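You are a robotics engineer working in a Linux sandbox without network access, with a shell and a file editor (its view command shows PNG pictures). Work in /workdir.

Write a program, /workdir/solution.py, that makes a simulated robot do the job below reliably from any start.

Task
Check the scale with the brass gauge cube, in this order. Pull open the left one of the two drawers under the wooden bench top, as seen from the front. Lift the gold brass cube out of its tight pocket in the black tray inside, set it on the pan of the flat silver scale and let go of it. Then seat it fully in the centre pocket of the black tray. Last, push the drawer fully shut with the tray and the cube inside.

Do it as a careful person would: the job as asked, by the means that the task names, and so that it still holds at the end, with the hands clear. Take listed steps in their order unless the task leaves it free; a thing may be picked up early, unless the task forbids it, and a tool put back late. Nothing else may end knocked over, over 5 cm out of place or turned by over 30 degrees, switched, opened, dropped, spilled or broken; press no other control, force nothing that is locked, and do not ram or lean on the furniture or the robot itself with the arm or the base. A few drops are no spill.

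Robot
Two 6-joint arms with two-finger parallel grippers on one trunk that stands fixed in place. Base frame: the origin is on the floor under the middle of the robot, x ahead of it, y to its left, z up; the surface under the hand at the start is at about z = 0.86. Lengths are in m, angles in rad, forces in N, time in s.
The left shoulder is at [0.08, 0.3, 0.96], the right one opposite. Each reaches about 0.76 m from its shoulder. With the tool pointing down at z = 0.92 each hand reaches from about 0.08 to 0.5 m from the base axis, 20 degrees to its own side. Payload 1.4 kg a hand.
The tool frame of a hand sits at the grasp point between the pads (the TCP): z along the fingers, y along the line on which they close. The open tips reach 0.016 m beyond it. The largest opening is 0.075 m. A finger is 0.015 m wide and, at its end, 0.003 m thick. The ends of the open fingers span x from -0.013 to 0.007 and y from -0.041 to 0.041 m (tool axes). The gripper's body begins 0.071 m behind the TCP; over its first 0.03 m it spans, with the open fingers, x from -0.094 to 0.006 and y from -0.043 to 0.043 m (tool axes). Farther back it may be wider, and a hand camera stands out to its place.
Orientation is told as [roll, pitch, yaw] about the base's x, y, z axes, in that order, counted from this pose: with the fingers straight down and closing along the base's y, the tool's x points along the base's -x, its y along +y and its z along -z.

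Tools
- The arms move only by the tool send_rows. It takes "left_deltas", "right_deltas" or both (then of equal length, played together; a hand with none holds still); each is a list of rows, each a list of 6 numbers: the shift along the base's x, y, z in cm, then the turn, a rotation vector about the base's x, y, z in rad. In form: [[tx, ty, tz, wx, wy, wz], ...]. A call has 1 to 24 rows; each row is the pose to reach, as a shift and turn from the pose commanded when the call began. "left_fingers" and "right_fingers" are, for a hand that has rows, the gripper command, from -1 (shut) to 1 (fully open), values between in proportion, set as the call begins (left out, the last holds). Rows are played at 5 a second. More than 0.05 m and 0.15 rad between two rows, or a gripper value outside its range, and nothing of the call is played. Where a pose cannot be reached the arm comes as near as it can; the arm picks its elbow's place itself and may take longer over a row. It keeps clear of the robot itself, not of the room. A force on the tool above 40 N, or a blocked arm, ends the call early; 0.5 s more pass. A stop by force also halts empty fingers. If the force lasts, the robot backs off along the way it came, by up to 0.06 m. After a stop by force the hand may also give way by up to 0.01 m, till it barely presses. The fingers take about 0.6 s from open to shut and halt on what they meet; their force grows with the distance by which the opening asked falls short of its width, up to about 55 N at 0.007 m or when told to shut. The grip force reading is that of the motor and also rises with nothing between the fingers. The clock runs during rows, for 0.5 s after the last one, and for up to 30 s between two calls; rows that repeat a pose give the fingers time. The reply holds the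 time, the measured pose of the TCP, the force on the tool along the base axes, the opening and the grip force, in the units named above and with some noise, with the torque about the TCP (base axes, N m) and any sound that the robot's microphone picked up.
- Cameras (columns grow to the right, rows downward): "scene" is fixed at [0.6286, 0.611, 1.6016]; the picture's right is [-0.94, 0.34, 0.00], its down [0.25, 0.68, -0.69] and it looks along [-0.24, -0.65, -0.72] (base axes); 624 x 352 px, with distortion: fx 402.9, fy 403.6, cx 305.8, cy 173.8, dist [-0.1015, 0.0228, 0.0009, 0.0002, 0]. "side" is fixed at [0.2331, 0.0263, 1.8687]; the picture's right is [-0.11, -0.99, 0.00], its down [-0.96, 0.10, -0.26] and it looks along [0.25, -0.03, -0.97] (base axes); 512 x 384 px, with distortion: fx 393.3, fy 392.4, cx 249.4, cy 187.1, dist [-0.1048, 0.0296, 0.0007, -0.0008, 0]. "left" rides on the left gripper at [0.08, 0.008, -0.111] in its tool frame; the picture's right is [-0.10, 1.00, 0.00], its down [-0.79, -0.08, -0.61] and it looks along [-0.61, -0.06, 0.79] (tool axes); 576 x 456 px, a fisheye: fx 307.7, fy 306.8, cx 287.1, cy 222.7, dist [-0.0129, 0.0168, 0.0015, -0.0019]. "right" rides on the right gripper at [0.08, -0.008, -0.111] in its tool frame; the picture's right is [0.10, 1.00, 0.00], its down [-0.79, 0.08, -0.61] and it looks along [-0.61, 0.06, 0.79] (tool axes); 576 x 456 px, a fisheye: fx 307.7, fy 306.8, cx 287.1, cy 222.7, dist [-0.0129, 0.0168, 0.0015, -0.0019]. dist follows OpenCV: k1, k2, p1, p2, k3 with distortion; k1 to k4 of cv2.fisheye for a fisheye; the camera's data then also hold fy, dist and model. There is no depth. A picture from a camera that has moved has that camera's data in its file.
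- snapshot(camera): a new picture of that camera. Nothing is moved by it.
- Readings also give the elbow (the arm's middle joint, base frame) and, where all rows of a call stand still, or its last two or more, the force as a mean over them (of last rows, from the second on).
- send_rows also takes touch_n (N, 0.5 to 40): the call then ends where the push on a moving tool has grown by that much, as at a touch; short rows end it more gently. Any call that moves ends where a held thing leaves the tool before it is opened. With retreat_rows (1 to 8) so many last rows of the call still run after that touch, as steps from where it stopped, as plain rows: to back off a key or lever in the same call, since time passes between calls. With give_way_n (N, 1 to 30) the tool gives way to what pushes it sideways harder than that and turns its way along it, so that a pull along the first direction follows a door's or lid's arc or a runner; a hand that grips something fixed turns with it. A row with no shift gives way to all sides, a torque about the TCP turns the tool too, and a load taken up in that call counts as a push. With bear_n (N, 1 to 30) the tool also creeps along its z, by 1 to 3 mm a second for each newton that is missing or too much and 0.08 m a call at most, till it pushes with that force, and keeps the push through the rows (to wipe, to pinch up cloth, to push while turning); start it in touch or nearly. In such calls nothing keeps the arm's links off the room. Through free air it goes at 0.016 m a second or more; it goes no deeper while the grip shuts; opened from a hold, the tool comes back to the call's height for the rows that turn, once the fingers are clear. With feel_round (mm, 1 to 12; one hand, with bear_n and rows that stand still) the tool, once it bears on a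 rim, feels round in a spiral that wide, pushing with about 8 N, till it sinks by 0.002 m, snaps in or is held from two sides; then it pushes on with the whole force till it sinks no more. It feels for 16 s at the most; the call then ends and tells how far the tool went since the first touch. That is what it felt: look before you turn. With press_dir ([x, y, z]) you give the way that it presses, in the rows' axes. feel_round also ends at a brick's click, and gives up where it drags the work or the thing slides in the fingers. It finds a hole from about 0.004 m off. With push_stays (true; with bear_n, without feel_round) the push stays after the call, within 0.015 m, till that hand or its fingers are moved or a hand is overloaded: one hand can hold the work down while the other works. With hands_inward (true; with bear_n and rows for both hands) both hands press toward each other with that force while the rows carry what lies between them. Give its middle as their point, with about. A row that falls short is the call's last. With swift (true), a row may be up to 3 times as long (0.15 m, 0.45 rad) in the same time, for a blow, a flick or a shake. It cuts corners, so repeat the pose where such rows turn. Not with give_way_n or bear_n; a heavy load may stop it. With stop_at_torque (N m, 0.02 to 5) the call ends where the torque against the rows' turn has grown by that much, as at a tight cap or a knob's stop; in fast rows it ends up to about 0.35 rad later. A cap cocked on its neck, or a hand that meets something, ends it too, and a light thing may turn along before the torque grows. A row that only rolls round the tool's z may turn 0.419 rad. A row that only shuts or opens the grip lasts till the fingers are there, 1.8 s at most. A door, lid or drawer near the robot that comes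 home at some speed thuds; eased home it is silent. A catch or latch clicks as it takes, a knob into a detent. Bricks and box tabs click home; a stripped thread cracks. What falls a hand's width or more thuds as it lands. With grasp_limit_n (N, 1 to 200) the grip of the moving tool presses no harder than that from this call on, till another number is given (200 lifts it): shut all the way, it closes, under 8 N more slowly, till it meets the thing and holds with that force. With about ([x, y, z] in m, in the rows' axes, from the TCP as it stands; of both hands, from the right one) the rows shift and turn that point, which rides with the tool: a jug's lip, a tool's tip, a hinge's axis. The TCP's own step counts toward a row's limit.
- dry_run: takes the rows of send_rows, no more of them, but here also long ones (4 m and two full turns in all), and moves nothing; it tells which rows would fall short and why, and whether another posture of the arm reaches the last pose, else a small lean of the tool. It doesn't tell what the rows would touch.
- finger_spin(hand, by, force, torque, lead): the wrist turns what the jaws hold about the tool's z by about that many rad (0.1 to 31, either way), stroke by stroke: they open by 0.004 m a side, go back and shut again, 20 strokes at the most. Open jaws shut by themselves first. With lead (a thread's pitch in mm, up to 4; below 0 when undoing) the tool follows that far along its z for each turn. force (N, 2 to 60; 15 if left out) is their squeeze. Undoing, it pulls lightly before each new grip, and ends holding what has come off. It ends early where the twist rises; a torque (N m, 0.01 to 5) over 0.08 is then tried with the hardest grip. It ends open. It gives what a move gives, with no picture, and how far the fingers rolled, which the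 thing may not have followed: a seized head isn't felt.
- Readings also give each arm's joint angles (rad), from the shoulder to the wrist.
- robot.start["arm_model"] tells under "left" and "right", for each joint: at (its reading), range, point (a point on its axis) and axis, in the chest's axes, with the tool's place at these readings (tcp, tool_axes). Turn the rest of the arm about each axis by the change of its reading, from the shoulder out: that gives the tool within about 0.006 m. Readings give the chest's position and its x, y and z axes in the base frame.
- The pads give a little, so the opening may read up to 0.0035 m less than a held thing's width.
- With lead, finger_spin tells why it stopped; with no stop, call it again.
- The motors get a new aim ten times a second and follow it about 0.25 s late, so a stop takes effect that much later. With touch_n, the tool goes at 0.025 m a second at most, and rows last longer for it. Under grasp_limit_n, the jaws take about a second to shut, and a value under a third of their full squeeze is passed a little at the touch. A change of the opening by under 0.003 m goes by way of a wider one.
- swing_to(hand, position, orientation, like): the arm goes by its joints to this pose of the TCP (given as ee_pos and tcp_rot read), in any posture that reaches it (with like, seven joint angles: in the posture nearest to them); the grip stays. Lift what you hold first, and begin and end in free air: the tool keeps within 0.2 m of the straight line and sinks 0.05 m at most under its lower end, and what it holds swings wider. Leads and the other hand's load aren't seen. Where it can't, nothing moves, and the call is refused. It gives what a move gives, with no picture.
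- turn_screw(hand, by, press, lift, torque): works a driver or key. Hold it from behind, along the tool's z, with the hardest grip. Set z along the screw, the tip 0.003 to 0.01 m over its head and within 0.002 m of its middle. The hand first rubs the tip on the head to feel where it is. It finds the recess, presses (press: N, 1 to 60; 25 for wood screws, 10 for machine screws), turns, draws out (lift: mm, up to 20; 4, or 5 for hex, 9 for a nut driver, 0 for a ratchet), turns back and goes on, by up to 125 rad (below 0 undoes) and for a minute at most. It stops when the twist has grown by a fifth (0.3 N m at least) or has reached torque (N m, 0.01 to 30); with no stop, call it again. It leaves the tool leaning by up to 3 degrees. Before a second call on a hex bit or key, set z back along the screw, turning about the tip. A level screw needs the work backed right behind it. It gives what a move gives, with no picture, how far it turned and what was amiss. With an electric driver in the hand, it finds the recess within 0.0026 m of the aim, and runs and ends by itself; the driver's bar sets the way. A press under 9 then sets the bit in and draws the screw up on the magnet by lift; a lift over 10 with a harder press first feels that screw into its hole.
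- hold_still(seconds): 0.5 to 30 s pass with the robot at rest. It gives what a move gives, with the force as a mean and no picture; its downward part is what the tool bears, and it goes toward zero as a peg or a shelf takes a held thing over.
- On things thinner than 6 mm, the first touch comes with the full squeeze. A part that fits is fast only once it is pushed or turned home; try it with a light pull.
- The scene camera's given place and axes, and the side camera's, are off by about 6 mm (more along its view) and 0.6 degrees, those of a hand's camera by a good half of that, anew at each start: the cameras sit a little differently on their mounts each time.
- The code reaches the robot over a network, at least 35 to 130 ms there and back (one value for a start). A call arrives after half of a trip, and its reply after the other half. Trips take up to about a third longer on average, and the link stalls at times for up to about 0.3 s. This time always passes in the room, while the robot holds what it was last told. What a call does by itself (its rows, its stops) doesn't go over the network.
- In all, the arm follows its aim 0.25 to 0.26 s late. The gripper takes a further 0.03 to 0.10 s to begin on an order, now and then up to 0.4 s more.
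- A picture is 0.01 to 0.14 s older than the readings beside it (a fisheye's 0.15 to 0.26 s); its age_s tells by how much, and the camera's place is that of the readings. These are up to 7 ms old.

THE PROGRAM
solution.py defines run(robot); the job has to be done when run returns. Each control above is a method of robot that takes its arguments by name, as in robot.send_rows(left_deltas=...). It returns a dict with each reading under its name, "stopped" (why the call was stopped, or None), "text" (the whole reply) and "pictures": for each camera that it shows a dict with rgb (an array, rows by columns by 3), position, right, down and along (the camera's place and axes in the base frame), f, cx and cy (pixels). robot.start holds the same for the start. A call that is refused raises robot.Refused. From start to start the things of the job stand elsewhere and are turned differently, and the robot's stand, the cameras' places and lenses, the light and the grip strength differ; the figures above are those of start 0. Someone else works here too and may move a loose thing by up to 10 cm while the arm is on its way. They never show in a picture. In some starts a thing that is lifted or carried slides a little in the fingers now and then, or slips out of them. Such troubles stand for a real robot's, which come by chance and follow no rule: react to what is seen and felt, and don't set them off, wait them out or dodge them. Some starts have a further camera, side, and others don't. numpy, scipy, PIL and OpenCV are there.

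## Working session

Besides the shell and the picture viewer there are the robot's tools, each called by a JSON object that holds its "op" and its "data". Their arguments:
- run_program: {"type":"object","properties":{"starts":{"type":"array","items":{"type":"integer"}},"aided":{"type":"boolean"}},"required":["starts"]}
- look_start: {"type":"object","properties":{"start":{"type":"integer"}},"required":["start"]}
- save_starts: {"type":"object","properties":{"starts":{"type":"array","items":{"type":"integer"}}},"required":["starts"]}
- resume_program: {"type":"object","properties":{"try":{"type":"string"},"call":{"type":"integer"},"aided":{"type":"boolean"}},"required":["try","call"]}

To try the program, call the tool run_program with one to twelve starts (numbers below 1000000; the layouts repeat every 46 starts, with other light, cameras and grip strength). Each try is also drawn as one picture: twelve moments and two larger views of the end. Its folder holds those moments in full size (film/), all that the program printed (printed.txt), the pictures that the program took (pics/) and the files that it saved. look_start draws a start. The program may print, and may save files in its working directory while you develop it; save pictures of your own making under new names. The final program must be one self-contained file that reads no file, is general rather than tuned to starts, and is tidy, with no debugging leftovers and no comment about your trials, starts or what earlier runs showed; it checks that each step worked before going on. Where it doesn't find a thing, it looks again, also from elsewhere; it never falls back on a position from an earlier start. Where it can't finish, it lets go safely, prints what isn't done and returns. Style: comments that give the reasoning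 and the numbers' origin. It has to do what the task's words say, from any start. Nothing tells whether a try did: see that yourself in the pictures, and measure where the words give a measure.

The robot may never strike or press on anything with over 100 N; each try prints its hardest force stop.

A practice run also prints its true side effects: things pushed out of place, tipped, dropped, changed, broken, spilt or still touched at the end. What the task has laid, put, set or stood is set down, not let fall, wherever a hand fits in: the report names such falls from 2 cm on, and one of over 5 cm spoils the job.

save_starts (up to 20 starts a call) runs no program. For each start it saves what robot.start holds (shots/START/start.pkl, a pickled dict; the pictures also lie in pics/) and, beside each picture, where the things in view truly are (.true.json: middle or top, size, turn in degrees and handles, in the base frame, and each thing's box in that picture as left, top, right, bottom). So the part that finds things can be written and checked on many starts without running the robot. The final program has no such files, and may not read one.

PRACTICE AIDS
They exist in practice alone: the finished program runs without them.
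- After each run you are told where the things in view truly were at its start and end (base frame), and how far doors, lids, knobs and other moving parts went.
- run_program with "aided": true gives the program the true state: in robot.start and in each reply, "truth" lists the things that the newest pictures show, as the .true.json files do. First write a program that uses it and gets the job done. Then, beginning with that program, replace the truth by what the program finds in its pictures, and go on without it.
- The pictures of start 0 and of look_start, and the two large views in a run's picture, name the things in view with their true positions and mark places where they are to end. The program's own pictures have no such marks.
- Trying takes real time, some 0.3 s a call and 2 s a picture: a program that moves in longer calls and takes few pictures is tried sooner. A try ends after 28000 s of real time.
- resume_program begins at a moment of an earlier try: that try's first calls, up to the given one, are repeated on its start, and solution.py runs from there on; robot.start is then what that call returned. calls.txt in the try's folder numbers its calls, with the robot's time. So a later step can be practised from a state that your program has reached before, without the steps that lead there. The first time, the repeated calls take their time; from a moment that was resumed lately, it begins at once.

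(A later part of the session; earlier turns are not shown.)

```bash
cd /workdir && cat src/35_finding.py src/36_bench.py src/40_arm.py src/50_room.py
```

```text
# ---------------------------------------------------------------------------
# Finding the things.  Poses go in and come out in the frame that the view is told in.
# ---------------------------------------------------------------------------

def find_flat(view, image, step, size, outline, guess, span):
    """Fit a flat thing that lies at guess, or within span of it: (pose, support)."""
    # A hand's camera is up to some centimetres and degrees off its reckoned pose.
    starts = [guess] + [find_rectangle(view, image, step, size, guess.shifted(rise * UP), span,
                                       np.arange(-40, 46, 10) * DEG, max(size) / 70)[0]
                        for rise in (-0.025, 0, 0.025) if span]
    reach = int(np.clip(0.025 * view.focal[0] / np.linalg.norm(guess.p - view.eye), 8, 48))
    fits = [fit_edges(view, image, outline, start, 0.015 if span else 0.008, 3 * DEG, reach)
            for start in starts]

    def merit(fit):
        """Other lines may match too, but as a rule at a wrong height, aslant, or elsewhere."""
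        shift, axes = guess.inverse() @ fit[0]
        return (fit[1] - 4 * abs(shift[2]) - np.linalg.norm(axes[:2, 2])
                - 0.12 * (np.linalg.norm(shift[:2]) > 0.025))

    return max(fits, key=merit)


def find_tray(view, guess, span):
    """The cubes in it hide up to a third of its edges."""
    pose, support = find_flat(view, view.light, 0.25, [TRAY_SIDE] * 2, tray_outline, guess, span)
    return pose if support > 0.6 else None


def find_scale(view, guess, span):
    """Other things on the bench may match three of its sides, so nearly all must show."""
    # Blue things are cooler than the wood too, and must not pass for the grey plate.
    image = np.where(cv2.erode(view.warmth, np.ones((5, 5))) < -0.18, np.float32(0.3), view.warmth)
    pose, support = find_flat(view, image, 0.12, SCALE_SIZE, scale_outline, guess, span)
    return pose if support > 0.85 else None


def find_cube(view, guess, span, lean, yaws=(0,)):
    """Look for the cube within span of guess, and turned from it by about lean, per axis,
    around one of yaws (degrees).  Its range comes from its apparent size, to about 2 %."""
    best, up = (None, 0.6), guess.R[:, 2]
    for pixel, area in gold_patches(view):
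        ray = view.ray(pixel)
        way = up if ray @ up < -0.3 else ray  # a flat view cannot be ranged by the height
        reach = (guess.p - view.eye) @ way / (ray @ way)
        middle = view.eye + reach * ray
        face = (view.focal[0] * CUBE / reach) ** 2
        if reach < 0 or np.linalg.norm(middle - guess.p) > span or not 0.15 < area / face < 3:
            continue
        for yaw in yaws:
            cube, support = fit_cube(view, Pose(middle, guess.R @ about(2, yaw * DEG)),
                                     0.06 * reach, lean)
            # Other yellow things fit only at a range that puts them at the wrong height.
            if support > best[1] and abs((cube.p - guess.p) @ up) < 0.04:
                best = (cube, support)
    return best[0]


def is_seated(views, place):
    """Whether the cube sits flat in the pocket, where its pose would be place, by views from
    two sides.  With one edge on the rim it would lean by at least 7 degrees; it can lie flat
    on the rim only if it is far off the pocket, or turned by over 10 degrees."""
    ways, leans = [], []
    for view in views:
        cube = find_cube(view, place, 0.025, 6 * DEG)
        if cube is None:
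            return False
        sight = unit(cube.p - view.eye)
        if (np.linalg.norm(np.cross(cube.p - place.p, sight)) > 0.004
                or abs(wrapped(cube.yaw - place.yaw, np.pi / 2)) > 9 * DEG):
            return False
        # A lean across the line of sight shows to a degree, one along it only to three; and
        # since the rim hides its foot, the cube seems to lean toward the camera by 1.5 degrees.
        along = unit(sight * [1, 1, 0])
        ways += [along / 3, np.cross(UP, along)]
        leans += [way @ (cube.R[:, 2] + 1.5 * DEG * along) for way in ways[-2:]]
    return np.linalg.norm(np.linalg.lstsq(ways, leans, rcond=None)[0]) < 3.8 * DEG


def squared(pose, like):
    """The one of a square thing's four poses that is turned least from like."""
    quarters = np.round((like.inverse() @ pose).yaw / (np.pi / 2))
    return Pose(pose.p, pose.R @ about(2, -quarters * np.pi / 2))


# Finding the bench.  Each of these refers the view to the bench's frame, as far as it can.

SHIFTS = np.arange(-0.04, 0.041, 0.002)[:, None]


def register_level(view, seen, height):
    """By a thing that was seen with this pose, but is known to lie level at this height."""
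    level = pivoted(view.tool.p, seen.R @ about(2, -seen.yaw))
    view.refer_to(level @ upright((level.local(seen.p)[2] - height) * UP))


def register_top(view, least):
    """By the front edge of the wooden top, if at least this share of it shows."""
    height = SLAB_BOTTOM if view.eye[0] < BENCH_EDGE else BENCH_TOP
    slab = edge((BENCH_EDGE, -0.4, height), (BENCH_EDGE, 0.4, height), (1, 0, 1), 0.08, 80)
    pose, score = slide_edges(view, view.warmth, slab, SHIFTS * FORWARD,
                              np.arange(-5, 5.1, 0.5) * DEG)
    if score > least:
        view.refer_to(pose)


def register_walls(view, opening):
    """By the open drawer's side walls, whose inner faces are darker than their tops and the floor."""
    front, walls = PANEL_BACK - opening + 0.03, []
    for side in (1, -1):
        y = side * DRAWER_HALF_WIDTH
        walls += [edge((front, y, WALL_TOP), (-0.04, y, WALL_TOP), (0, side, 0), 0.1, 30),
                  edge((front, y, DRAWER_FLOOR), (-0.04, y, DRAWER_FLOOR), (0, -side, 0), 0.1, 30)]
    pose, score = slide_edges(view, view.light, np.vstack(walls), SHIFTS * LEFTWARD)
    if score > 0.4:
        view.refer_to(pose)


def register_roughly(view):
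    """By the longest edge of wood that faces the robot, for a view told in the base frame.
    Gives the bench's frame, whose origin is not yet at the handle; or None."""
    tool = view.tool
    slab = edge((BENCH_EDGE, -0.7, 0.843), (BENCH_EDGE, 0.7, 0.843), (1, 0, 0.5), 0.25, 70)
    bench, score = slide_edges(view, view.wood, slab, np.arange(0.25, 0.95, 0.01)[:, None] * FORWARD,
                               np.arange(-80, 81, 2) * DEG, 0.02, ORIGIN.p)
    if score < 0.3:
        return None
    view.refer_to(bench)
    register_top(view, 0.2)
    return tool @ view.tool.inverse()


def register_left_end(view):
    """By the front of the top and that front's left end.  Tells whether they show."""
    view.refer_to(upright(view.eye * LEFTWARD))
    slab = edge((BENCH_EDGE, -0.6, SLAB_BOTTOM), (BENCH_EDGE, 0.6, SLAB_BOTTOM), UP, 0.08, 60)
    bench, score = slide_edges(view, view.warmth, slab, 3 * SHIFTS * UP,
                               np.arange(-12, 12.1, 1) * DEG, 0.008)
    along = np.arange(-1, 1, 0.005)
    pixels = view.project(bench.place(along[:, None] * LEFTWARD + [BENCH_EDGE, 0, 0.845]))
    votes = np.sign(sample(view.warmth, pixels) - 0.08) * sample(view.free, pixels)
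    end = np.argmax(np.cumsum(votes))  # the split with most wood on its right and least on its left
    view.refer_to(bench @ upright((0, along[end] - BENCH_LEFT_END, 0)))
    return score > 0.4 and votes[max(end - 40, 0):end].sum() > 25 and votes[end + 1:end + 13].sum() < -8


def front_edges(eye):
    """The long edges of the bench's front, seen from near the handle: where the dark grey
    begins and ends, the top of the wood, and its lower corner if the underside shows."""
    def slope(line):
        return (line[1] - eye[2]) / (line[0] - eye[0])

    corner = (BENCH_EDGE, SLAB_BOTTOM, UP)
    lines = [min((PANEL_FRONT, PANEL_BOTTOM, -UP), (RAIL_FRONT, RAIL_BOTTOM, -UP), key=slope),
             min((PANEL_FRONT, PANEL_TOP, UP), corner, key=slope)]
    if slope(corner) > slope(lines[1]) + 0.04:
        lines.append(corner)
    if eye[2] < BENCH_TOP:
        lines.append((BENCH_EDGE, BENCH_TOP, -UP))
    return np.vstack([edge((x, -0.2, z), (x, 0.2, z), rising, 0.25, 50) for x, z, rising in lines])


def register_front(view):
    """By the edges of the shut drawer's front, from near by.  Tells whether they show."""
    bright = np.percentile(view.light, 80)
    image = view.wood + np.minimum(view.light, bright)
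    not_grey = np.float32((view.light > bright - 0.3) | (view.warmth > 0.08))
    panel = np.array(list(itertools.product([PANEL_FRONT], np.linspace(-0.2, 0.2, 21),
                                            (0.7, 0.715, 0.73, 0.78))))

    def astray(points):
        """The share of the panel's points that miss the dark grey.  The shelf and the floor
        below have long edges too; this tells the panel from them."""
        return np.mean(sample(not_grey * view.free, view.project(points)), -1)

    shifts = np.array(list(itertools.product(np.arange(-0.05, 0.1, 0.004), [0],
                                             np.arange(-0.06, 0.061, 0.003))))
    shares = astray(panel + shifts[:, None])
    rough, _ = slide_edges(view, image, front_edges(view.eye), shifts[shares < shares.min() + 0.1],
                           np.arange(-6, 7, 3) * DEG, 0.003)
    middle = upright(HANDLE_HEIGHT * UP)

    def edges_from(eye):
        return front_edges(eye + middle.p) - np.r_[middle.p, np.zeros(8)]

    fits = [fit_edges(view, image, edges_from, start @ middle, (0.02, 0.001, 0.02), 3 * DEG, 48)
            for start in (ORIGIN, rough)]
    pose, merit = max(((pose @ middle.inverse(), support - astray(pose.place(panel - middle.p)))
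                       for pose, support in fits), key=lambda fit: fit[1])
    view.refer_to(pose)
    return merit > 0.45


def register_handle(view, span):
    """By the handle, looked for up to span along the front.  Tells whether it shows.
    The chrome's glints and dark streaks stand out from the plain panel around it."""
    busy = abs(view.light - cv2.GaussianBlur(view.light, (0, 0), 2))
    busy = cv2.GaussianBlur(np.minimum(busy, 0.1), (0, 0), 2)
    half = HANDLE_LENGTH / 2
    bow = np.vstack([np.linspace((0, -half, 0), (0, half, 0), 24),
                     *(np.linspace((0, y, 0), (PANEL_FRONT, y, 0), 6) for y in (-half, half))])
    beside = np.vstack([np.linspace((0, y + 0.015 * np.sign(y), 0), (0, 2 * y, 0), 12)
                        for y in (-half, half)])
    shifts = np.array(list(itertools.product([0], np.arange(-span, span, 0.003), SHIFTS[:, 0] / 2)))
    means = []
    for points in (bow, beside):
        pixels = view.project(points + shifts[:, None] + HANDLE_HEIGHT * UP)
        free = sample(view.free, pixels)
        means.append(np.sum(sample(busy, pixels) * free, 1) / np.maximum(free.sum(1), 0.8 * len(points)))
    best = np.argmax(means[0] - means[1])
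    view.refer_to(upright(shifts[best]))
    return means[0][best] - means[1][best] > 0.02

# ---------------------------------------------------------------------------
# The arms' build (lengths and ranges from the robot's arm model)
# ---------------------------------------------------------------------------

SIGN = {"left": 1, "right": -1}
SHOULDER = {side: np.array([0.06, 0.3 * sign, 0.96]) for side, sign in SIGN.items()}
SHOULDER_OFFSET, UPPER_ARM, WRIST_LINK = 0.02, 0.264, 0.074
FOREARM, FOREARM_CRANK = np.hypot(0.245, 0.06), np.arctan2(0.06, 0.245)
WRIST_TO_TCP = np.array([0.044, 0, 0.1663])
# Joints: heading, lift, elbow bend, nod, sway, roll.
# With the elbow bent by under 0.3 rad, small moves take large swings of the joints and
# their friction reads as a large force; keeping that bend costs only 0.006 m of reach.
JOINT_LOW = np.array([-2.5, -1.535, 0.3, -1.535, -1.535, -2.059])
JOINT_HIGH = np.array([2.5, 2.059, 2.81, 1.535, 1.535, 2.059])
LONGEST_SPAN = (UPPER_ARM + FOREARM) * np.cos(JOINT_LOW[2] / 2)


def joints_for(side, P, R):
    """Joint angles for tool poses, and the room left: the angle to the nearest joint limit,
    where a centimetre of spare reach counts as 0.2 rad.  Negative means out of reach."""
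    wrist = P - R @ WRIST_TO_TCP - SHOULDER[side]
    heading = np.arctan2(wrist[..., 1], wrist[..., 0])
    M = about(2, -heading) @ R @ TOOL_DOWN
    pitch = np.arctan2(M[..., 0, 2], M[..., 2, 2])
    sway = -np.arcsin(np.clip(M[..., 1, 2], -1, 1))
    roll = np.arctan2(M[..., 1, 0], M[..., 1, 1])
    out = np.hypot(wrist[..., 0], wrist[..., 1]) - SHOULDER_OFFSET + WRIST_LINK * np.sin(pitch)
    up = wrist[..., 2] + WRIST_LINK * np.cos(pitch)
    span = np.hypot(out, up)
    bend = np.arccos(np.clip((span ** 2 - UPPER_ARM ** 2 - FOREARM ** 2)
                             / (2 * UPPER_ARM * FOREARM), -1, 1))
    lift = np.arctan2(out, up) - np.arctan2(FOREARM * np.sin(bend),
                                            UPPER_ARM + FOREARM * np.cos(bend))
    nod = wrapped(pitch - lift - bend - FOREARM_CRANK + np.pi)
    joints = np.stack([heading, lift, bend, nod, sway, roll], -1)
    room = np.minimum(joints - JOINT_LOW, JOINT_HIGH - joints)
    room[..., 2] = np.minimum(20 * (LONGEST_SPAN - span), JOINT_HIGH[2] - bend)
    return joints, room.min(-1)


def chain(side, joints):
    """Tool places and axes for joint angles, and points along the arm."""
    heading, lift, bend, nod, sway, roll = np.moveaxis(joints, -1, 0)
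    pitch = nod + lift + bend + FOREARM_CRANK - np.pi
    plane = about(2, heading)

    def way(angle):
        return plane[..., 0] * np.sin(angle)[..., None] + UP * np.cos(angle)[..., None]

    elbow = SHOULDER[side] + SHOULDER_OFFSET * plane[..., 0] + UPPER_ARM * way(lift)
    knuckle = elbow + FOREARM * way(lift + bend)
    wrist = knuckle - WRIST_LINK * way(pitch)
    motor = wrist + 0.06 * way(pitch + np.pi / 2)
    R = plane @ about(1, pitch) @ about(0, sway) @ about(2, roll) @ TOOL_DOWN
    along = [elbow + share * (knuckle - elbow) for share in (0, 0.25, 0.5, 0.75, 1)]
    return wrist + R @ WRIST_TO_TCP, R, np.stack(along + [wrist, motor], -2)


ARM_RADII = [0.05, 0.04, 0.04, 0.04, 0.05, 0.04, 0.04]
# Balls (x, y, z, radius) in the tool's frame that cover a finger (y from its pad; the
# first two are its tip), and the gripper's body with the camera on its stalk.
FINGER_BALLS = np.array([[0.003, 0.001, 0.012, 0.004], [-0.009, 0.001, 0.012, 0.004],
                         [-0.001, 0.005, -0.018, 0.008], [-0.026, 0.005, -0.02, 0.008],
                         [-0.004, 0.011, -0.046, 0.012], [-0.045, 0.011, -0.04, 0.012],
                         [-0.08, 0.011, -0.049, 0.012]])
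BODY_BALLS = np.array([[x, y, -0.078, 0.021] for x in (-0.014, -0.074) for y in (-0.026, 0.026)]
                      + [[-0.044, 0, z, 0.031] for z in (-0.105, -0.135)]
                      + [[x, 0, -0.117, 0.012] for x in (0.0, 0.03, 0.055)]
                      + [[0.085, 0, -0.118, 0.021]])
TIPS, FINGERS = 4, 2 * len(FINGER_BALLS)  # so many of an arm's balls come first


def balls(side, joints, gap, lean):
    """Middles and radii of balls that cover the arm at these joint readings, where the
    readings lean the hand by this much."""
    P, R, arm = chain(side, joints)
    fingers = (FINGER_BALLS + [0, gap / 2, 0, 0])[:, None] * [[1, 1, 1, 1], [1, -1, 1, 1]]
    hand = np.vstack([fingers.reshape(-1, 4), BODY_BALLS])
    middles = P[..., None, :] + hand[:, :3] @ np.swapaxes(R, -1, -2) @ lean
    return np.concatenate([middles, arm], -2), np.r_[hand[:, 3], ARM_RADII]


# ---------------------------------------------------------------------------
# Obstacles
# ---------------------------------------------------------------------------

# Boxes as (low corner, high corner).  The robot's own: shoulder beam, column and mast.
BEAM_FRONT = 0.167
TRUNK = [((-0.07, -0.425, 0.81), (BEAM_FRONT, 0.425, 0.89)),
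         ((-0.07, -0.07, 0), (0.07, 0.07, 0.81)), ((-0.06, -0.03, 0.89), (0.0, 0.03, 2.0))]
# The bench: its top, what is under it, the second drawer's handle, and the tall
# instruments along its back.
BENCH = [((BENCH_EDGE, -1.2, SLAB_BOTTOM), (0.8, BENCH_LEFT_END, BENCH_TOP)),
         ((PANEL_FRONT, -1.2, 0), (0.8, BENCH_LEFT_END, SLAB_BOTTOM)),
         ((-0.006, -0.78, 0.745), (PANEL_FRONT, -0.64, 0.77)),
         ((0.28, -1.2, BENCH_TOP), (0.8, BENCH_LEFT_END, 1.4))]
DRAWER = [((PANEL_FRONT, -0.35, PANEL_BOTTOM), (PANEL_BACK, 0.35, PANEL_TOP)),
          ((PANEL_BACK, -0.34, PANEL_BOTTOM), (0.55, -DRAWER_HALF_WIDTH, WALL_TOP)),
          ((PANEL_BACK, DRAWER_HALF_WIDTH, PANEL_BOTTOM), (0.55, 0.34, WALL_TOP)),
          ((PANEL_BACK, -0.34, PANEL_BOTTOM), (0.55, 0.34, DRAWER_FLOOR))]
HANDLE = [((-0.006, -0.07, 0.745), (PANEL_FRONT, 0.07, 0.77))]
# The tray is as high as the cubes in it, and the scale as its button.
TRAY = [((-TRAY_SIDE / 2, -TRAY_SIDE / 2, -TRAY_THICKNESS),
         (TRAY_SIDE / 2, TRAY_SIDE / 2, CUBE - POCKET_DEPTH))]
SCALE = [((-SCALE_SIZE[0] / 2, -SCALE_SIZE[1] / 2, BENCH_TOP - SCALE_TOP),
          (SCALE_SIZE[0] / 2, SCALE_SIZE[1] / 2, 0.003))]


def distance(points, boxes):
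    """From each point to the nearest box; negative inside one."""
    nearest = np.inf
    for low, high in boxes:
        x, y, z = (np.maximum(a - points[..., i], points[..., i] - b)
                   for i, (a, b) in enumerate(zip(low, high)))
        outside = np.sqrt(np.maximum(x, 0) ** 2 + np.maximum(y, 0) ** 2 + np.maximum(z, 0) ** 2)
        nearest = np.minimum(nearest, outside + np.minimum(np.maximum(np.maximum(x, y), z), 0))
    return nearest


def widest_opening(bench):
    """How far the drawer can come out before its front meets the robot's shoulder beam."""
    out = np.arange(0, DRAWER_TRAVEL - 0.005, 0.005)
    rim = np.linspace((PANEL_FRONT, -0.335, PANEL_TOP), (PANEL_FRONT, 0.335, PANEL_TOP), 15)
    free = bench.place(rim - out[:, None, None] * FORWARD)[..., 0].min(1) > BEAM_FRONT
    return out[max(np.cumprod(free).sum() - 1, 0)]


class Stand:
    """The tray or the scale: a flat thing for the cube to stand on, by which a hand also
    takes its bearings.  Its top, the cube's foot on it and the ground round it are heights."""

    def __init__(self, name, find, boxes, top, foot, ground):
        self.name, self.find, self.boxes = name, find, boxes
        self.top, self.foot, self.ground = top, foot, ground
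        self.pose, self.lost = None, True

    def put(self, pose):
        self.pose, self.lost = upright([*pose.p[:2], self.top], pose.yaw), False

    def footing(self, point):
        """The height at which a cube at this point stands."""
        on_it = self.pose is not None and distance(self.pose.local(point) * [1, 1, 0], self.boxes) < 0
        return self.foot if on_it else self.ground


class Room:
    """What is known of the workplace.  Places of things are kept in the bench's frame."""

    def __init__(self):
        self.opening = 0.0
        self.tray = Stand("tray", find_tray, TRAY, TRAY_TOP, TRAY_TOP - POCKET_DEPTH, DRAWER_FLOOR)
        self.scale = Stand("scale", find_scale, SCALE, SCALE_TOP, SCALE_TOP, BENCH_TOP)
        self.cube = None
        self.arms = []

    def stand_near(self, point):
        return self.scale if point[2] > SLAB_BOTTOM else self.tray

    def slide_to(self, opening):
        """Note a new opening of the drawer; what lies in it goes along."""
        by, self.opening = (self.opening - opening) * FORWARD, opening
        if self.tray.pose is not None:
            self.tray.pose = self.tray.pose.shifted(by)
        if self.cube is not None and self.cube.p[2] < SLAB_BOTTOM:
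            self.cube = self.cube.shifted(by)

    def clearance(self, arm, joints, gap, working=False, opening=None):
        """The least distance of the arm from anything, for each set of joint angles.
        At work, the fingertips may touch, and the fingers may go between the cubes."""
        middles, radii = balls(arm.side, joints, gap, arm.lean)
        on_bench = arm.bench.local(middles)
        opening = np.asarray(self.opening if opening is None else opening)
        in_drawer = on_bench + opening[..., None, None] * FORWARD
        # The controller keeps a centimetre or so from the trunk by itself.
        found = [distance(middles, TRUNK) - 0.01, distance(on_bench, BENCH + self.clutter()),
                 distance(in_drawer, DRAWER)]
        fine = [distance(in_drawer, HANDLE)]
        for stand, group in ((self.tray, fine), (self.scale, found)):
            if stand.pose is not None:
                group.append(distance(stand.pose.local(on_bench), stand.boxes))
        found = np.min(found, 0)
        first = FINGERS if working else 0
        found[..., first:] = np.minimum(found, np.min(fine, 0))[..., first:]
        return (found - radii)[..., TIPS if working else 0:].min(-1)

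    def clutter(self):
        """Hand tools up to 0.09 m high may lie on the top, except right beside the scale."""
        spans = [(-1.2, BENCH_LEFT_END)]
        if self.scale.pose is not None:
            middle = self.scale.pose.p[1]
            spans = [(-1.2, middle - 0.22), (middle + 0.33, BENCH_LEFT_END)]
        return [((0.0, low, BENCH_TOP), (0.8, high, BENCH_TOP + 0.09)) for low, high in spans]

    def in_sight(self, eye, points):
        """Whether points show from eye, past the drawer's rim and the edge of the top."""
        def at(height):
            share = (height - points[..., 2:]) / np.maximum((eye - points)[..., 2:], 1e-3)
            return points + np.clip(share, 0, 1) * (eye - points)

        return (points[..., 2] > SLAB_BOTTOM) | (
            (at(PANEL_TOP)[..., 0] > PANEL_BACK - self.opening)
            & (abs(at(WALL_TOP)[..., 1]) < DRAWER_HALF_WIDTH)
            & (np.maximum(at(SLAB_BOTTOM), at(BENCH_TOP))[..., 0] < BENCH_EDGE))

    def open_spots(self):
        """Places all over the drawer's floor and the front of the top, 0.04 m apart."""
        return np.array(
            [(x, y, DRAWER_FLOOR) for x in np.arange(PANEL_BACK - self.opening + 0.02, 0.08, 0.04)
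             for y in np.arange(-0.3, 0.31, 0.04)]
            + [(x, y, BENCH_TOP) for x in np.arange(0, 0.25, 0.04)
               for y in np.arange(-0.5, 0.31, 0.04)])

    def overhang(self, points):
        """How far points lie outside the ground plan of the open drawer and the top behind it."""
        side = DRAWER_HALF_WIDTH - 0.04
        plan = [((PANEL_BACK - self.opening + 0.04, -side, 0), (0.8, side, 2)),
                ((BENCH_EDGE + 0.04, -1.2, 0), (0.8, side, 2))]
        return np.maximum(distance(points, plan), 0)
```

```bash
cd /workdir && cat src/60_motion.py src/70_plan.py src/72_transfer.py
```

```text
# ---------------------------------------------------------------------------
# Moving
# ---------------------------------------------------------------------------

FULL_GAP = 0.075
SAG = 0.01 * UP  # the tool usually rests so far under its command


class Trouble(Exception):
    """A step did not work out; its caller may look again and retry."""


def backing(R):
    """The way to back off from work: halfway between upward and along the fingers."""
    return unit(UP - R[..., 2])


class Arm:
    """One arm.  Its pose and aim, and the goals of its moves, are in terms of its readings.
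    The tool truly lies some millimetres and some degrees off those: the first is taken up
    in where this arm places the bench, and the second in its lean."""

    def __init__(self, robot, side, room):
        self.robot, self.side, self.room = robot, side, room
        self.bench = upright((2, 0, 0))  # out of reach, until it is found
        self.lean = np.eye(3)
        self.clicks = 0
        self.read(robot.start)
        self.aim = self.pose
        picture = robot.start["pictures"][side]
        self.mount = self.camera_pose(picture).inverse() @ self.pose
        # Folded up at its own side, it is out of the other arm's way.
        self.rest = Pose(np.array([0.24, 0.44 * SIGN[side], 1.1]),
                         pointing(0.65 * SIGN[side], 35 * DEG))
        self.random = np.random.default_rng(0)
        room.arms.append(self)

    @staticmethod
    def camera_pose(picture):
        axes = np.array([picture[name] for name in ("right", "down", "along")], float)
        return Pose(np.array(picture["position"], float), turn(turn_vector(axes.T)))

    def read(self, reply):
        R = Rotation.from_euler("xyz", reply[self.side + "_tcp_rot"]).as_matrix() @ TOOL_DOWN
        self.pose = Pose(np.array(reply[self.side + "_ee_pos"], float), R)
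        self.gap = reply[self.side + "_finger_gap"]

    @property
    def joints(self):
        return joints_for(self.side, *self.pose)[0]

    @property
    def other(self):
        return next(arm for arm in self.room.arms if arm is not self)

    def bounds(self):
        middles, radii = balls(self.side, self.joints, self.gap, self.lean)
        return (middles - radii[:, None]).min(0), (middles + radii[:, None]).max(0)

    @property
    def tool(self):
        """The tool's true pose in the bench's frame."""
        return Pose(self.bench.local(self.pose.p), (self.lean @ self.bench.R).T @ self.pose.R)

    def reading(self, tool):
        """What the readings say when the tool has this pose in the bench's frame."""
        return Pose(self.bench.place(tool.p), self.lean @ self.bench.R @ tool.R)

    def adopt(self, tool):
        """Take the tool to have this pose in the bench's frame just now."""
        self.bench = self.bench.shifted(self.pose.p - self.bench.place(tool.p))
        self.lean = self.pose.R @ (self.bench.R @ tool.R).T

    def look(self):
        """A picture from the hand, told in the bench's frame."""
        time.sleep(0.4)  # a picture is up to 0.26 s old, and the arm has only just stopped
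        picture = self.robot.snapshot(camera=self.side)["pictures"][self.side]
        self.pose = self.camera_pose(picture) @ self.mount
        view = View(picture, self.pose, self.gap)
        view.refer_to(self.pose @ self.tool.inverse())
        return view

    def within_reach(self, pose):
        joints, room = joints_for(self.side, *pose)
        if room > 0.02:
            return pose
        straighter = max(JOINT_LOW[2] + 0.02 - joints[2], 0)
        joints = joints - straighter / 2 * np.array([0, 1, 0, 1, 0, 0])
        return Pose(*chain(self.side, np.clip(joints, JOINT_LOW + 0.02, JOINT_HIGH - 0.02))[:2])

    def follow(self, poses, gap=None, **options):
        """Play poses, five a second.  Tells whether the arm got through them."""
        if gap is not None:
            options[self.side + "_fingers"] = float(np.clip(2 * gap / FULL_GAP - 1, -1, 1))
        for first in range(0, len(poses), 24):
            part = poses[first:first + 24]
            rows = [np.r_[100 * (p - self.aim.p), turn_vector(R @ self.aim.R.T)].tolist()
                    for p, R in part]
            try:
                reply = self.robot.send_rows(**{self.side + "_deltas": rows}, **options)
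            except self.robot.Refused as refusal:
                raise Trouble(f"a move was refused ({refusal})") from None
            self.read(reply)
            self.clicks += "click" in reply["text"]
            if reply["stopped"] or "out of reach" in reply["text"]:
                self.aim = self.pose  # the command now lies about where the tool got to
                return False
            self.aim = part[-1]
        return True

    def line(self, *goals, step=0.02, **options):
        """Command straight ways through goals, in rows of at most step (m) and 0.12 rad."""
        poses = [self.aim]
        for goal in map(self.within_reach, goals):
            start = poses[-1]
            shift, spin = goal.p - start.p, turn_vector(goal.R @ start.R.T)
            count = 1 + int(max(np.linalg.norm(shift) / step, np.linalg.norm(spin) / 0.12))
            poses += [Pose(start.p + share * shift, turn(share * spin) @ start.R)
                      for share in np.arange(1, count + 1) / count]
        return self.follow(poses[1:], **options)

    def grip(self, gap, rows=4, **options):
        self.follow([self.aim] * rows, gap, **options)

    def press(self, way, force, within=0.1):
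        """Creep along way, by this much at most, until a catch clicks, or the tool stands still
        and bears on something with this much more force than before."""
        start, clicks = self.pose.p, self.clicks
        while (self.pose.p - start) @ way < within:
            before = self.pose.p
            self.follow([self.aim] * 6, bear_n=force, press_dir=way.tolist())
            self.aim = self.pose
            if (self.pose.p - before) @ way < 0.0015 or self.clicks > clicks:
                return
        raise Trouble(f"the {self.side} hand met nothing where it pressed")

    def withdraw(self, by):
        self.nudge(self.pose.shifted(by * backing(self.pose.R)))

    def lift(self, by):
        """Rise by about so much.  The first centimetres of command may only undo the joints'
        friction, and a straight move would come out crooked, so the shoulder alone does it."""
        goal, lever = self.pose.p[2] + by, np.linalg.norm((self.pose.p - SHOULDER[self.side])[:2])
        for _ in range(7):
            if self.pose.p[2] < goal - 0.002:
                joints = joints_for(self.side, *self.aim)[0]
                joints[1] -= max(goal - self.pose.p[2], 0.006) / lever
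                if not self.line(Pose(*chain(self.side, joints)[:2]), step=0.005):
                    raise Trouble(f"the {self.side} hand was stopped as it rose")

    def nudge(self, goal, step=0.01, **options):
        """Move by what is missing to goal.  Friction and sag hold the tool off its command;
        that lead is kept, within 0.022 m and 0.1 rad of the usual, which also bounds any push."""
        lead, twist = self.aim.p - self.pose.p - SAG, turn_vector(self.aim.R @ self.pose.R.T)
        lead *= min(1, 0.022 / max(np.linalg.norm(lead), 1e-9))
        twist *= min(1, 0.1 / max(np.linalg.norm(twist), 1e-9))
        return self.line(Pose(goal.p + SAG + lead, turn(twist) @ goal.R), step=step, **options)

    def haul(self, goal):
        """Draw a load on to goal, letting the command lead by as much as that takes, and
        then ease off, so that the hand does not spring away when it lets go."""
        for _ in range(2):
            missing = goal - self.pose.p
            if np.linalg.norm(missing) < 0.005 or not self.line(self.aim.shifted(missing)):
                break
        self.line(self.aim.shifted((self.pose.p - self.aim.p) * [0.7, 0.7, 0]))

    def shove(self, ways, by):
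        """Move at least so far along each of the columns of ways.  It takes several steps, as
        friction swallows the first centimetres of command."""
        start = self.pose.p
        for _ in range(5):
            missing = np.maximum(by - (self.pose.p - start) @ ways, 0)
            if missing.max() < 0.001 or not self.line(
                    self.aim.shifted(ways @ missing * np.clip(missing.max(), 0.004, 0.008) / missing.max()), step=0.003):
                break

    def settle(self, goal, tolerance=0.002, rounds=3, **options):
        for _ in range(rounds):
            if not self.nudge(goal, **options):
                return False
            if np.linalg.norm(goal.p - self.pose.p) < tolerance:
                break
        return True

    def route(self, goal, gap, loaded):
        """Joint angles at the corners of a short way to goal that keeps off the obstacles:
        two corners between its ends are drawn at random, ever nearer the best so far."""
        start, (end, room) = joints_for(self.side, *self.aim)[0], joints_for(self.side, *goal)
        if room < -0.4:
            raise Trouble(f"a place is out of the {self.side} arm's reach")
        end = joints_for(self.side, *self.within_reach(goal))[0]
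        best = np.linspace(start, end, 4)
        for spread in (0, 0.5, 0.3, 0.2, 0.1, 0.05):
            ways = np.tile(best, (150 if spread else 1, 1, 1))
            ways[1:, 1:3] = np.clip(ways[1:, 1:3] + spread * (
                self.random.normal(size=(len(ways) - 1, 1, 6))
                + 0.6 * self.random.normal(size=(len(ways) - 1, 2, 6))),
                JOINT_LOW + 0.1, JOINT_HIGH - 0.1)
            joints = np.concatenate([np.linspace(ways[:, i], ways[:, i + 1], 12, axis=1)
                                     for i in range(3)], 1)
            P = chain(self.side, joints)[0]
            steps = (np.linalg.norm(np.diff(P, axis=1), axis=-1)
                     + 0.1 * np.linalg.norm(np.diff(joints, axis=1), axis=-1))
            middles, radii = balls(self.side, joints, gap, self.lean)
            clear = np.minimum(self.room.clearance(self, joints, gap),
                               (distance(middles, [self.other.bounds()]) - radii).min(-1))
            # The readings may be 0.02 m off, so coming within 0.05 m begins to cost.
            toll = 1 + (np.maximum(0.05 - clear, 0) / 0.01) ** 2 + 200 * (clear < 0)
            if loaded:  # carry low, over a surface, and rather not over the other cubes
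                load = self.bench.local(P)
                beside = distance(self.room.tray.pose.local(load) * [1, 1, 0], TRAY)
                toll += (300 * self.room.overhang(load) + 10 * np.maximum(P[..., 2] - SCALE_TOP, 0)
                         + 50 * np.clip(0.03 - beside, 0, 0.04))
            choice = np.argmin(np.sum(steps * (toll[:, 1:] + toll[:, :-1]), 1))
            best, clear = ways[choice], clear[choice]
            if not spread and not loaded and clear.min() > 0.045:
                break
        if clear.min() < min(clear[0], clear[-1], 0.015) - 0.01:
            raise Trouble(f"the {self.side} arm finds no free way")
        return best

    def swing(self, corners_, step, gap=None):
        """Go through joint angles in rows of at most step (m) and 0.13 rad."""
        fine = np.vstack([np.linspace(a, b, 200) for a, b in zip(corners_, corners_[1:])])
        P, R, _ = chain(self.side, fine)
        turns = np.linalg.norm(turn_vector(R[1:] @ np.swapaxes(R[:-1], 1, 2)), axis=-1)
        rows = np.cumsum(np.maximum(np.linalg.norm(np.diff(P, axis=0), axis=-1) / step,
                                    turns / 0.13))
        picks = np.searchsorted(rows, np.linspace(0, rows[-1], int(rows[-1]) + 2)[1:-1]) + 1
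        return self.follow([Pose(P[i], R[i]) for i in [*picks, -1]], gap)

    def travel(self, goal, gap=None, loaded=False):
        """Go to goal round the obstacles."""
        if np.linalg.norm(self.aim.p - self.pose.p) > 0.02:
            self.aim = self.pose  # pressing has moved the command by an untold amount
        for _ in range(3):
            way = self.route(goal, max(self.gap, gap or 0), loaded)
            if self.swing(way, 0.025 if loaded else 0.04, gap):
                return
            if loaded and self.gap < CUBE / 2:
                raise Trouble("the cube has slipped out of the fingers")
        raise Trouble(f"the {self.side} arm was stopped on its way")

    @property
    def parked(self):
        return np.linalg.norm(self.aim.p - self.rest.p) < 0.02

    def park(self):
        if not self.parked:
            self.travel(self.rest)


# ---------------------------------------------------------------------------
# Choosing tool poses, in the bench's frame
# ---------------------------------------------------------------------------

EYE = np.array([0.08, 0.0, -0.111])     # a hand's camera in its tool's frame
SIGHT = np.array([-0.31, 0.0, 0.951])   # the middle of its view that the gripper leaves free
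TIP = np.array([0.0, 0.0, 0.016])       # the ends of the fingers
HANDLE_GAP = 0.05
OUT_OF_THE_QUESTION = 1000              # as a cost


def vantage(arm, target, range_, tilt, unlike):
    """The cost of a tool pose, and that pose, from which the arm's camera sees target from
    about range_ away with the fingers near this tilt.  Given a heading unlike, it looks
    across that, and keeps more strictly to the tilt."""
    toward = np.arctan2(*(target - arm.bench.local(SHOULDER[arm.side]))[1::-1])
    headings, tilts, ranges = np.array(list(itertools.product(
        toward + np.arange(-90, 91, 15) * DEG, np.arange(-20, 61, 5) * DEG, (1, 1.15, 1.3, 1.5)))).T
    R = pointing(headings, tilts)
    P = target - (range_ * ranges)[:, None] * (R @ SIGHT) - R @ EYE
    joints, room = joints_for(arm.side, *arm.reading(Pose(P, R)))
    clear = arm.room.clearance(arm, joints, FULL_GAP)
    around = target + corners((-0.06, -0.06, 0), (0.06, 0.06, 0))
    hidden = (~arm.room.in_sight(P + R @ EYE, target)
              + np.mean(~arm.room.in_sight((P + R @ EYE)[:, None], around), 1) / 3)
    cost = (abs(tilts - tilt) + 0.3 * abs(wrapped(headings)) + ranges + 3 * hidden
            + 10 * np.maximum(0.25 - room, 0) + 100 * np.maximum(0.05 - clear, 0))
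    if unlike is not None:
        cost += np.cos(headings - unlike) ** 2 + 2 * abs(tilts - tilt)
    best = np.argmin(cost)
    return cost[best], Pose(P[best], R[best])


def plan_pull(arm):
    """The arm's best way to draw the handle out: (merit, tool poses).
    The jaws close on the bar from above and below, nearly level to pass under the top,
    and pivot down about it on the way so that the wrist stays off the trunk."""
    out = np.arange(0, widest_opening(arm.bench) + 0.005, 0.01)
    options = np.array(list(itertools.product(
        (-90, 90), range(-40, 41, 10), (70, 78, 86), (10, 20, 30, 45, 60), (-0.02, 0, 0.02))))
    roll, swivel, first, last = options.T[:4, :, None] * DEG
    aside = options[:, 4:]
    tilt = first + (last - first) * np.clip((out - 0.03) / 0.35, 0, 1)
    R = pointing(0, tilt) @ about(2, roll) @ about(1, swivel)
    P = np.stack(np.broadcast_arrays(0.003 - out, aside, HANDLE_HEIGHT), -1)
    joints, room = joints_for(arm.side, *arm.reading(Pose(P, R)))
    before = joints_for(arm.side, *arm.reading(Pose(P[:, 0] - 0.1 * R[:, 0, :, 2], R[:, 0])))[1]
    # The pads reach 0.016 m beyond the TCP, so a grip 0.007 m short still holds.  If even that
    # seems out of reach, the nearest will do for a closer look.
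    least = min(-0.14, room[:, 0].max() - 0.2)
    usable = np.flatnonzero((room[:, 0] > least) & (before > 0.1))
    if not len(usable):
        return -np.inf, []
    joints, room = joints[usable], room[usable]
    free = arm.room.clearance(arm, joints, 0.012, True, out) > 0.008
    count = np.cumprod(free & ((room > 0.15) | (out < 0.03)), 1).sum(1)
    under_top = arm.room.clearance(arm, joints[:, 0], HANDLE_GAP, True, 0.0)
    merit = (0.01 * count + 3 * np.minimum(under_top, 0.02)
             + 0.2 * np.minimum(room[:, 0], 0.3) + np.minimum(room[:, 0], 0)
             - (0.05 * abs(swivel) + 0.5 * abs(aside) + 0.02 * (first - last))[usable, 0])
    best = np.argmax(merit)
    return merit[best], [Pose(p, r) for p, r in zip(P[usable[best]], R[usable[best]])][:count[best]]


def strain(arm, P, R, gap, opening=None):
    """What it costs to work at tool poses near obstacles or joint limits.
    The balls overstate the arm, and a grip a centimetre short still holds, so a
    slightly negative clearance or room is dear but not ruled out."""
    joints, room = joints_for(arm.side, *arm.reading(Pose(P, R)))
    clear, usable = np.full(room.shape, -0.01), room > -0.3
    if opening is not None:
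        opening = np.broadcast_to(opening, room.shape)[usable]
    if usable.any():
        clear[usable] = arm.room.clearance(arm, joints[usable], gap, True, opening)
    shortfalls = ((0.03 - clear) / 0.01, (0.008 - clear) / 0.002, (0.3 - room) / 0.1, -room / 0.02)
    return sum(np.maximum(s, 0) ** 2 for s in shortfalls) + OUT_OF_THE_QUESTION * (clear < -0.006)


def best_way(costs, P, R):
    best = np.argmin(costs)
    return costs[best], [Pose(p, r) for p, r in zip(*(
        np.broadcast_to(a, P.shape[:2] + a.shape[2:])[best] for a in (P, R)))]


def plan_slide(arm, to):
    """The arm's best way to move the drawer by its rim, where the handle is too near the
    trunk: (cost, tool poses, the first and the last above the rim)."""
    out = np.r_[arm.room.opening, np.linspace(arm.room.opening, to, 5), to]
    rise = np.array([0.05, 0, 0, 0, 0, 0, 0.05]) - 0.012
    grips = [(x, side * (DRAWER_HALF_WIDTH + 0.005), WALL_TOP, heading, tilt)
             for x in np.arange(0.1, 0.36, 0.02) for side in (1, -1) for heading in (0, 180)
             for tilt in (0, 15, 30, 45)]
    grips += [((PANEL_FRONT + PANEL_BACK) / 2, y, PANEL_TOP, heading, tilt)
              for y in np.arange(-0.28, 0.29, 0.04) for heading in (-90, 90) for tilt in (0, 15, 30)]
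    grips = np.array(grips)[:, None]
    P = grips[..., :3] - out[:, None] * FORWARD + rise[:, None] * UP
    R = pointing(grips[..., 3] * DEG, grips[..., 4] * DEG)
    return best_way(strain(arm, P, R, FULL_GAP, out).max(1) + grips[:, 0, 4] / 60, P, R)


def plan_push(arm, opening):
    """The arm's best way to push the drawer shut with its closed fingertips, beside the
    handle: (cost, tool poses, the first two in front of the panel).
    The fingers start steep, between the trunk and the panel, and end flat, under the top."""
    out = np.r_[opening + 0.03, opening + 0.03, np.linspace(opening, 0, 12)]
    options = np.array(list(itertools.product(
        (-90, 0, 90), (-30, 0, 30), (5, 20, 40, 60), (60, 75), (-0.3, -0.21, -0.12, 0.12, 0.21, 0.3))))
    roll, heading, first, last = options.T[:4, :, None] * DEG
    R = pointing(heading, last + (first - last) * np.minimum(out / opening, 1)) @ about(2, roll)
    tips = np.stack(np.broadcast_arrays(PANEL_FRONT - out, options[:, 4:], 0.775), -1)
    tips[:, 0, 2] += 0.07
    P = tips - R @ TIP
    costs = strain(arm, P, R, 0.0, np.minimum(out - 0.02, opening))
    return best_way(costs.max(1) + costs.mean(1) + (abs(heading) + 0.5 * (last - first))[:, 0], P, R)


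# Carrying the cube.  The arms reach the pan only with the fingers tilted, often further
# than there is room for in the drawer.  A cube set down somewhat aslant rocks flat when
# let go; where that is not enough, it rests on the drawer's floor for a new grip.

TILTS = np.arange(-8, 69, 4) * DEG
WORK_GAP = 0.046                        # 0.01 m to spare on either side of the cube
HOLD = np.array([-0.003, 0.0, 0.006])   # the middle of the pads' ends, in the tool's frame
STAND_OFF = 0.11                        # a hand first looks from here: its reading may be 0.04 m off
POCKET_SLANT = 16 * DEG                 # of the cube, as it enters the pocket corner first
POCKET_ROLL = 11 * DEG
TIP_RISE = 0.011                        # of the fingertips over the cube's foot


def gripping(middle, heading, tilt):
    """Tool places and axes for a grip on a standing cube."""
    R = pointing(heading, tilt)
    below = np.asarray(0.01 * (np.cos(tilt) + abs(np.sin(tilt))))  # lowest tip, from HOLD
    return middle - R @ HOLD + UP * (below[..., None] + TIP_RISE - CUBE / 2), R


def tipped(cube, slant, side=0):
    """A standing cube's pose, tipped back by slant on one lower edge or, if it is also
    rolled to its left (side 1) or right (-1), on one corner."""
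    corner = CUBE / 2 * np.array([-np.sign(slant), side, -1])
    return cube @ pivoted(corner, about(0, -side * POCKET_ROLL) @ about(1, -slant))


def grip_tilt(held):
    """The fingers' tilt at which a cube with this pose in the tool's frame is upright."""
    return np.arctan2(-held.R[0, 2], -held.R[2, 2])


class Sites:
    """Poses (bench frame) at which the cube may stand, with the cost of each, and the
    effort of a grip there by [arm, site, face, tilt]."""

    def __init__(self, room, cubes, costs=0.0, exact=False):
        self.cubes, self.exact = cubes, exact
        self.costs = costs + np.zeros(len(cubes))
        self.headings = np.array([cube.yaw for cube in cubes])[:, None] + np.arange(4) * np.pi / 2
        middles = np.array([cube.p for cube in cubes])[:, None, None]
        P, R = gripping(middles, self.headings[..., None], TILTS)
        self.effort = np.array([np.max([strain(arm, P + back * backing(R), R, WORK_GAP)
                                        for back in (0, 0.035, 0.07, STAND_OFF)], 0)
                                for arm in room.arms])
        # The more the fingers tilt, the flatter the camera looks and the worse it judges range.
        self.effort += (np.maximum(TILTS, 0) / ((15 if exact else 60) * DEG)) ** 2
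        # The drawer's rim must not hide the cube, and had better not hide what is round it.
        feet, eyes = middles - CUBE / 2 * UP, P + R @ EYE + 0.06 * backing(R)
        around = feet[..., None, :] + corners((-0.06, -0.06, 0), (0.06, 0.06, 0))
        self.effort += (30 * ~room.in_sight(eyes, feet)
                        + 4 * np.mean(~room.in_sight(eyes[..., None, :], around), -1))

    def setting(self, arm, held):
        """The cost, by [site, face, tilt], of setting down a cube gripped at tilt held."""
        aslant = abs(TILTS - held)
        amiss = (aslant - POCKET_SLANT) / (6.5 * DEG) if self.exact else aslant / (29 * DEG)
        return (self.effort[arm] + self.costs[:, None, None] + 6 * amiss ** 2
                + OUT_OF_THE_QUESTION * (abs(amiss) > 1))

    def taking(self, onward):
        """The cost, by [arm, site, face, tilt], of taking the cube on to one of onward."""
        later = [[min(sites.setting(arm, held).min() for sites in onward) for held in TILTS]
                 for arm in range(2)]
        return self.effort + np.array(later)[:, None, None]

    def leading_to(self, onward):
        self.costs = self.costs + self.taking(onward).min((0, 2, 3))
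        return self


def pocket(tray):
    """The pose of a cube seated in the tray's centre pocket."""
    return tray @ upright(UP * (CUBE / 2 - POCKET_DEPTH))


def resting_sites(room, random):
    """Spots on the drawer's floor, clear of its walls and of the tray."""
    spots = random.uniform([PANEL_BACK - room.opening + 0.06, -DRAWER_HALF_WIDTH + 0.06, 0],
                           [BENCH_EDGE - 0.05, DRAWER_HALF_WIDTH - 0.06, 0], (150, 3))
    spots += UP * (DRAWER_FLOOR + CUBE / 2)
    apart = distance(room.tray.pose.local(spots), TRAY)
    chosen = np.argsort(abs(apart - 0.09) + random.uniform(0, 0.2, len(spots)) + (apart < 0.05))[:60]
    return Sites(room, [upright(spots[i], random.uniform(0, np.pi / 2)) for i in chosen],
                 2.5 + 3 * apart[chosen] + OUT_OF_THE_QUESTION * (apart[chosen] < 0.05))


def destinations(room, weighed):
    """Where the cube may go next, each site priced with all that has to follow it."""
    random = np.random.default_rng(0)
    rests = resting_sites(room, random)
    onward = [Sites(room, [pocket(room.tray.pose)], exact=True)]
    onward.append(copy.copy(rests).leading_to(onward))
    if weighed:
        return onward
    # The cube's middle stays 0.023 m inside the pan's edge, and nearer its middle is better.
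    spots = np.array(list(itertools.product((-0.05, -0.035, -0.02, 0), (-0.04, -0.02, 0, 0.02, 0.04),
                                            np.arange(0, 90, 15) * DEG)))
    pan = Sites(room, [room.scale.pose @ upright(PAN_MIDDLE + [x, y, CUBE / 2], yaw)
                       for x, y, yaw in spots], (spots[:, 0] ** 2 + spots[:, 1] ** 2) / 0.04 ** 2)
    onward = [pan.leading_to(onward)]
    return onward + [rests.leading_to(onward)]


def cheapest(costs):
    return np.unravel_index(np.argmin(costs), costs.shape)
```

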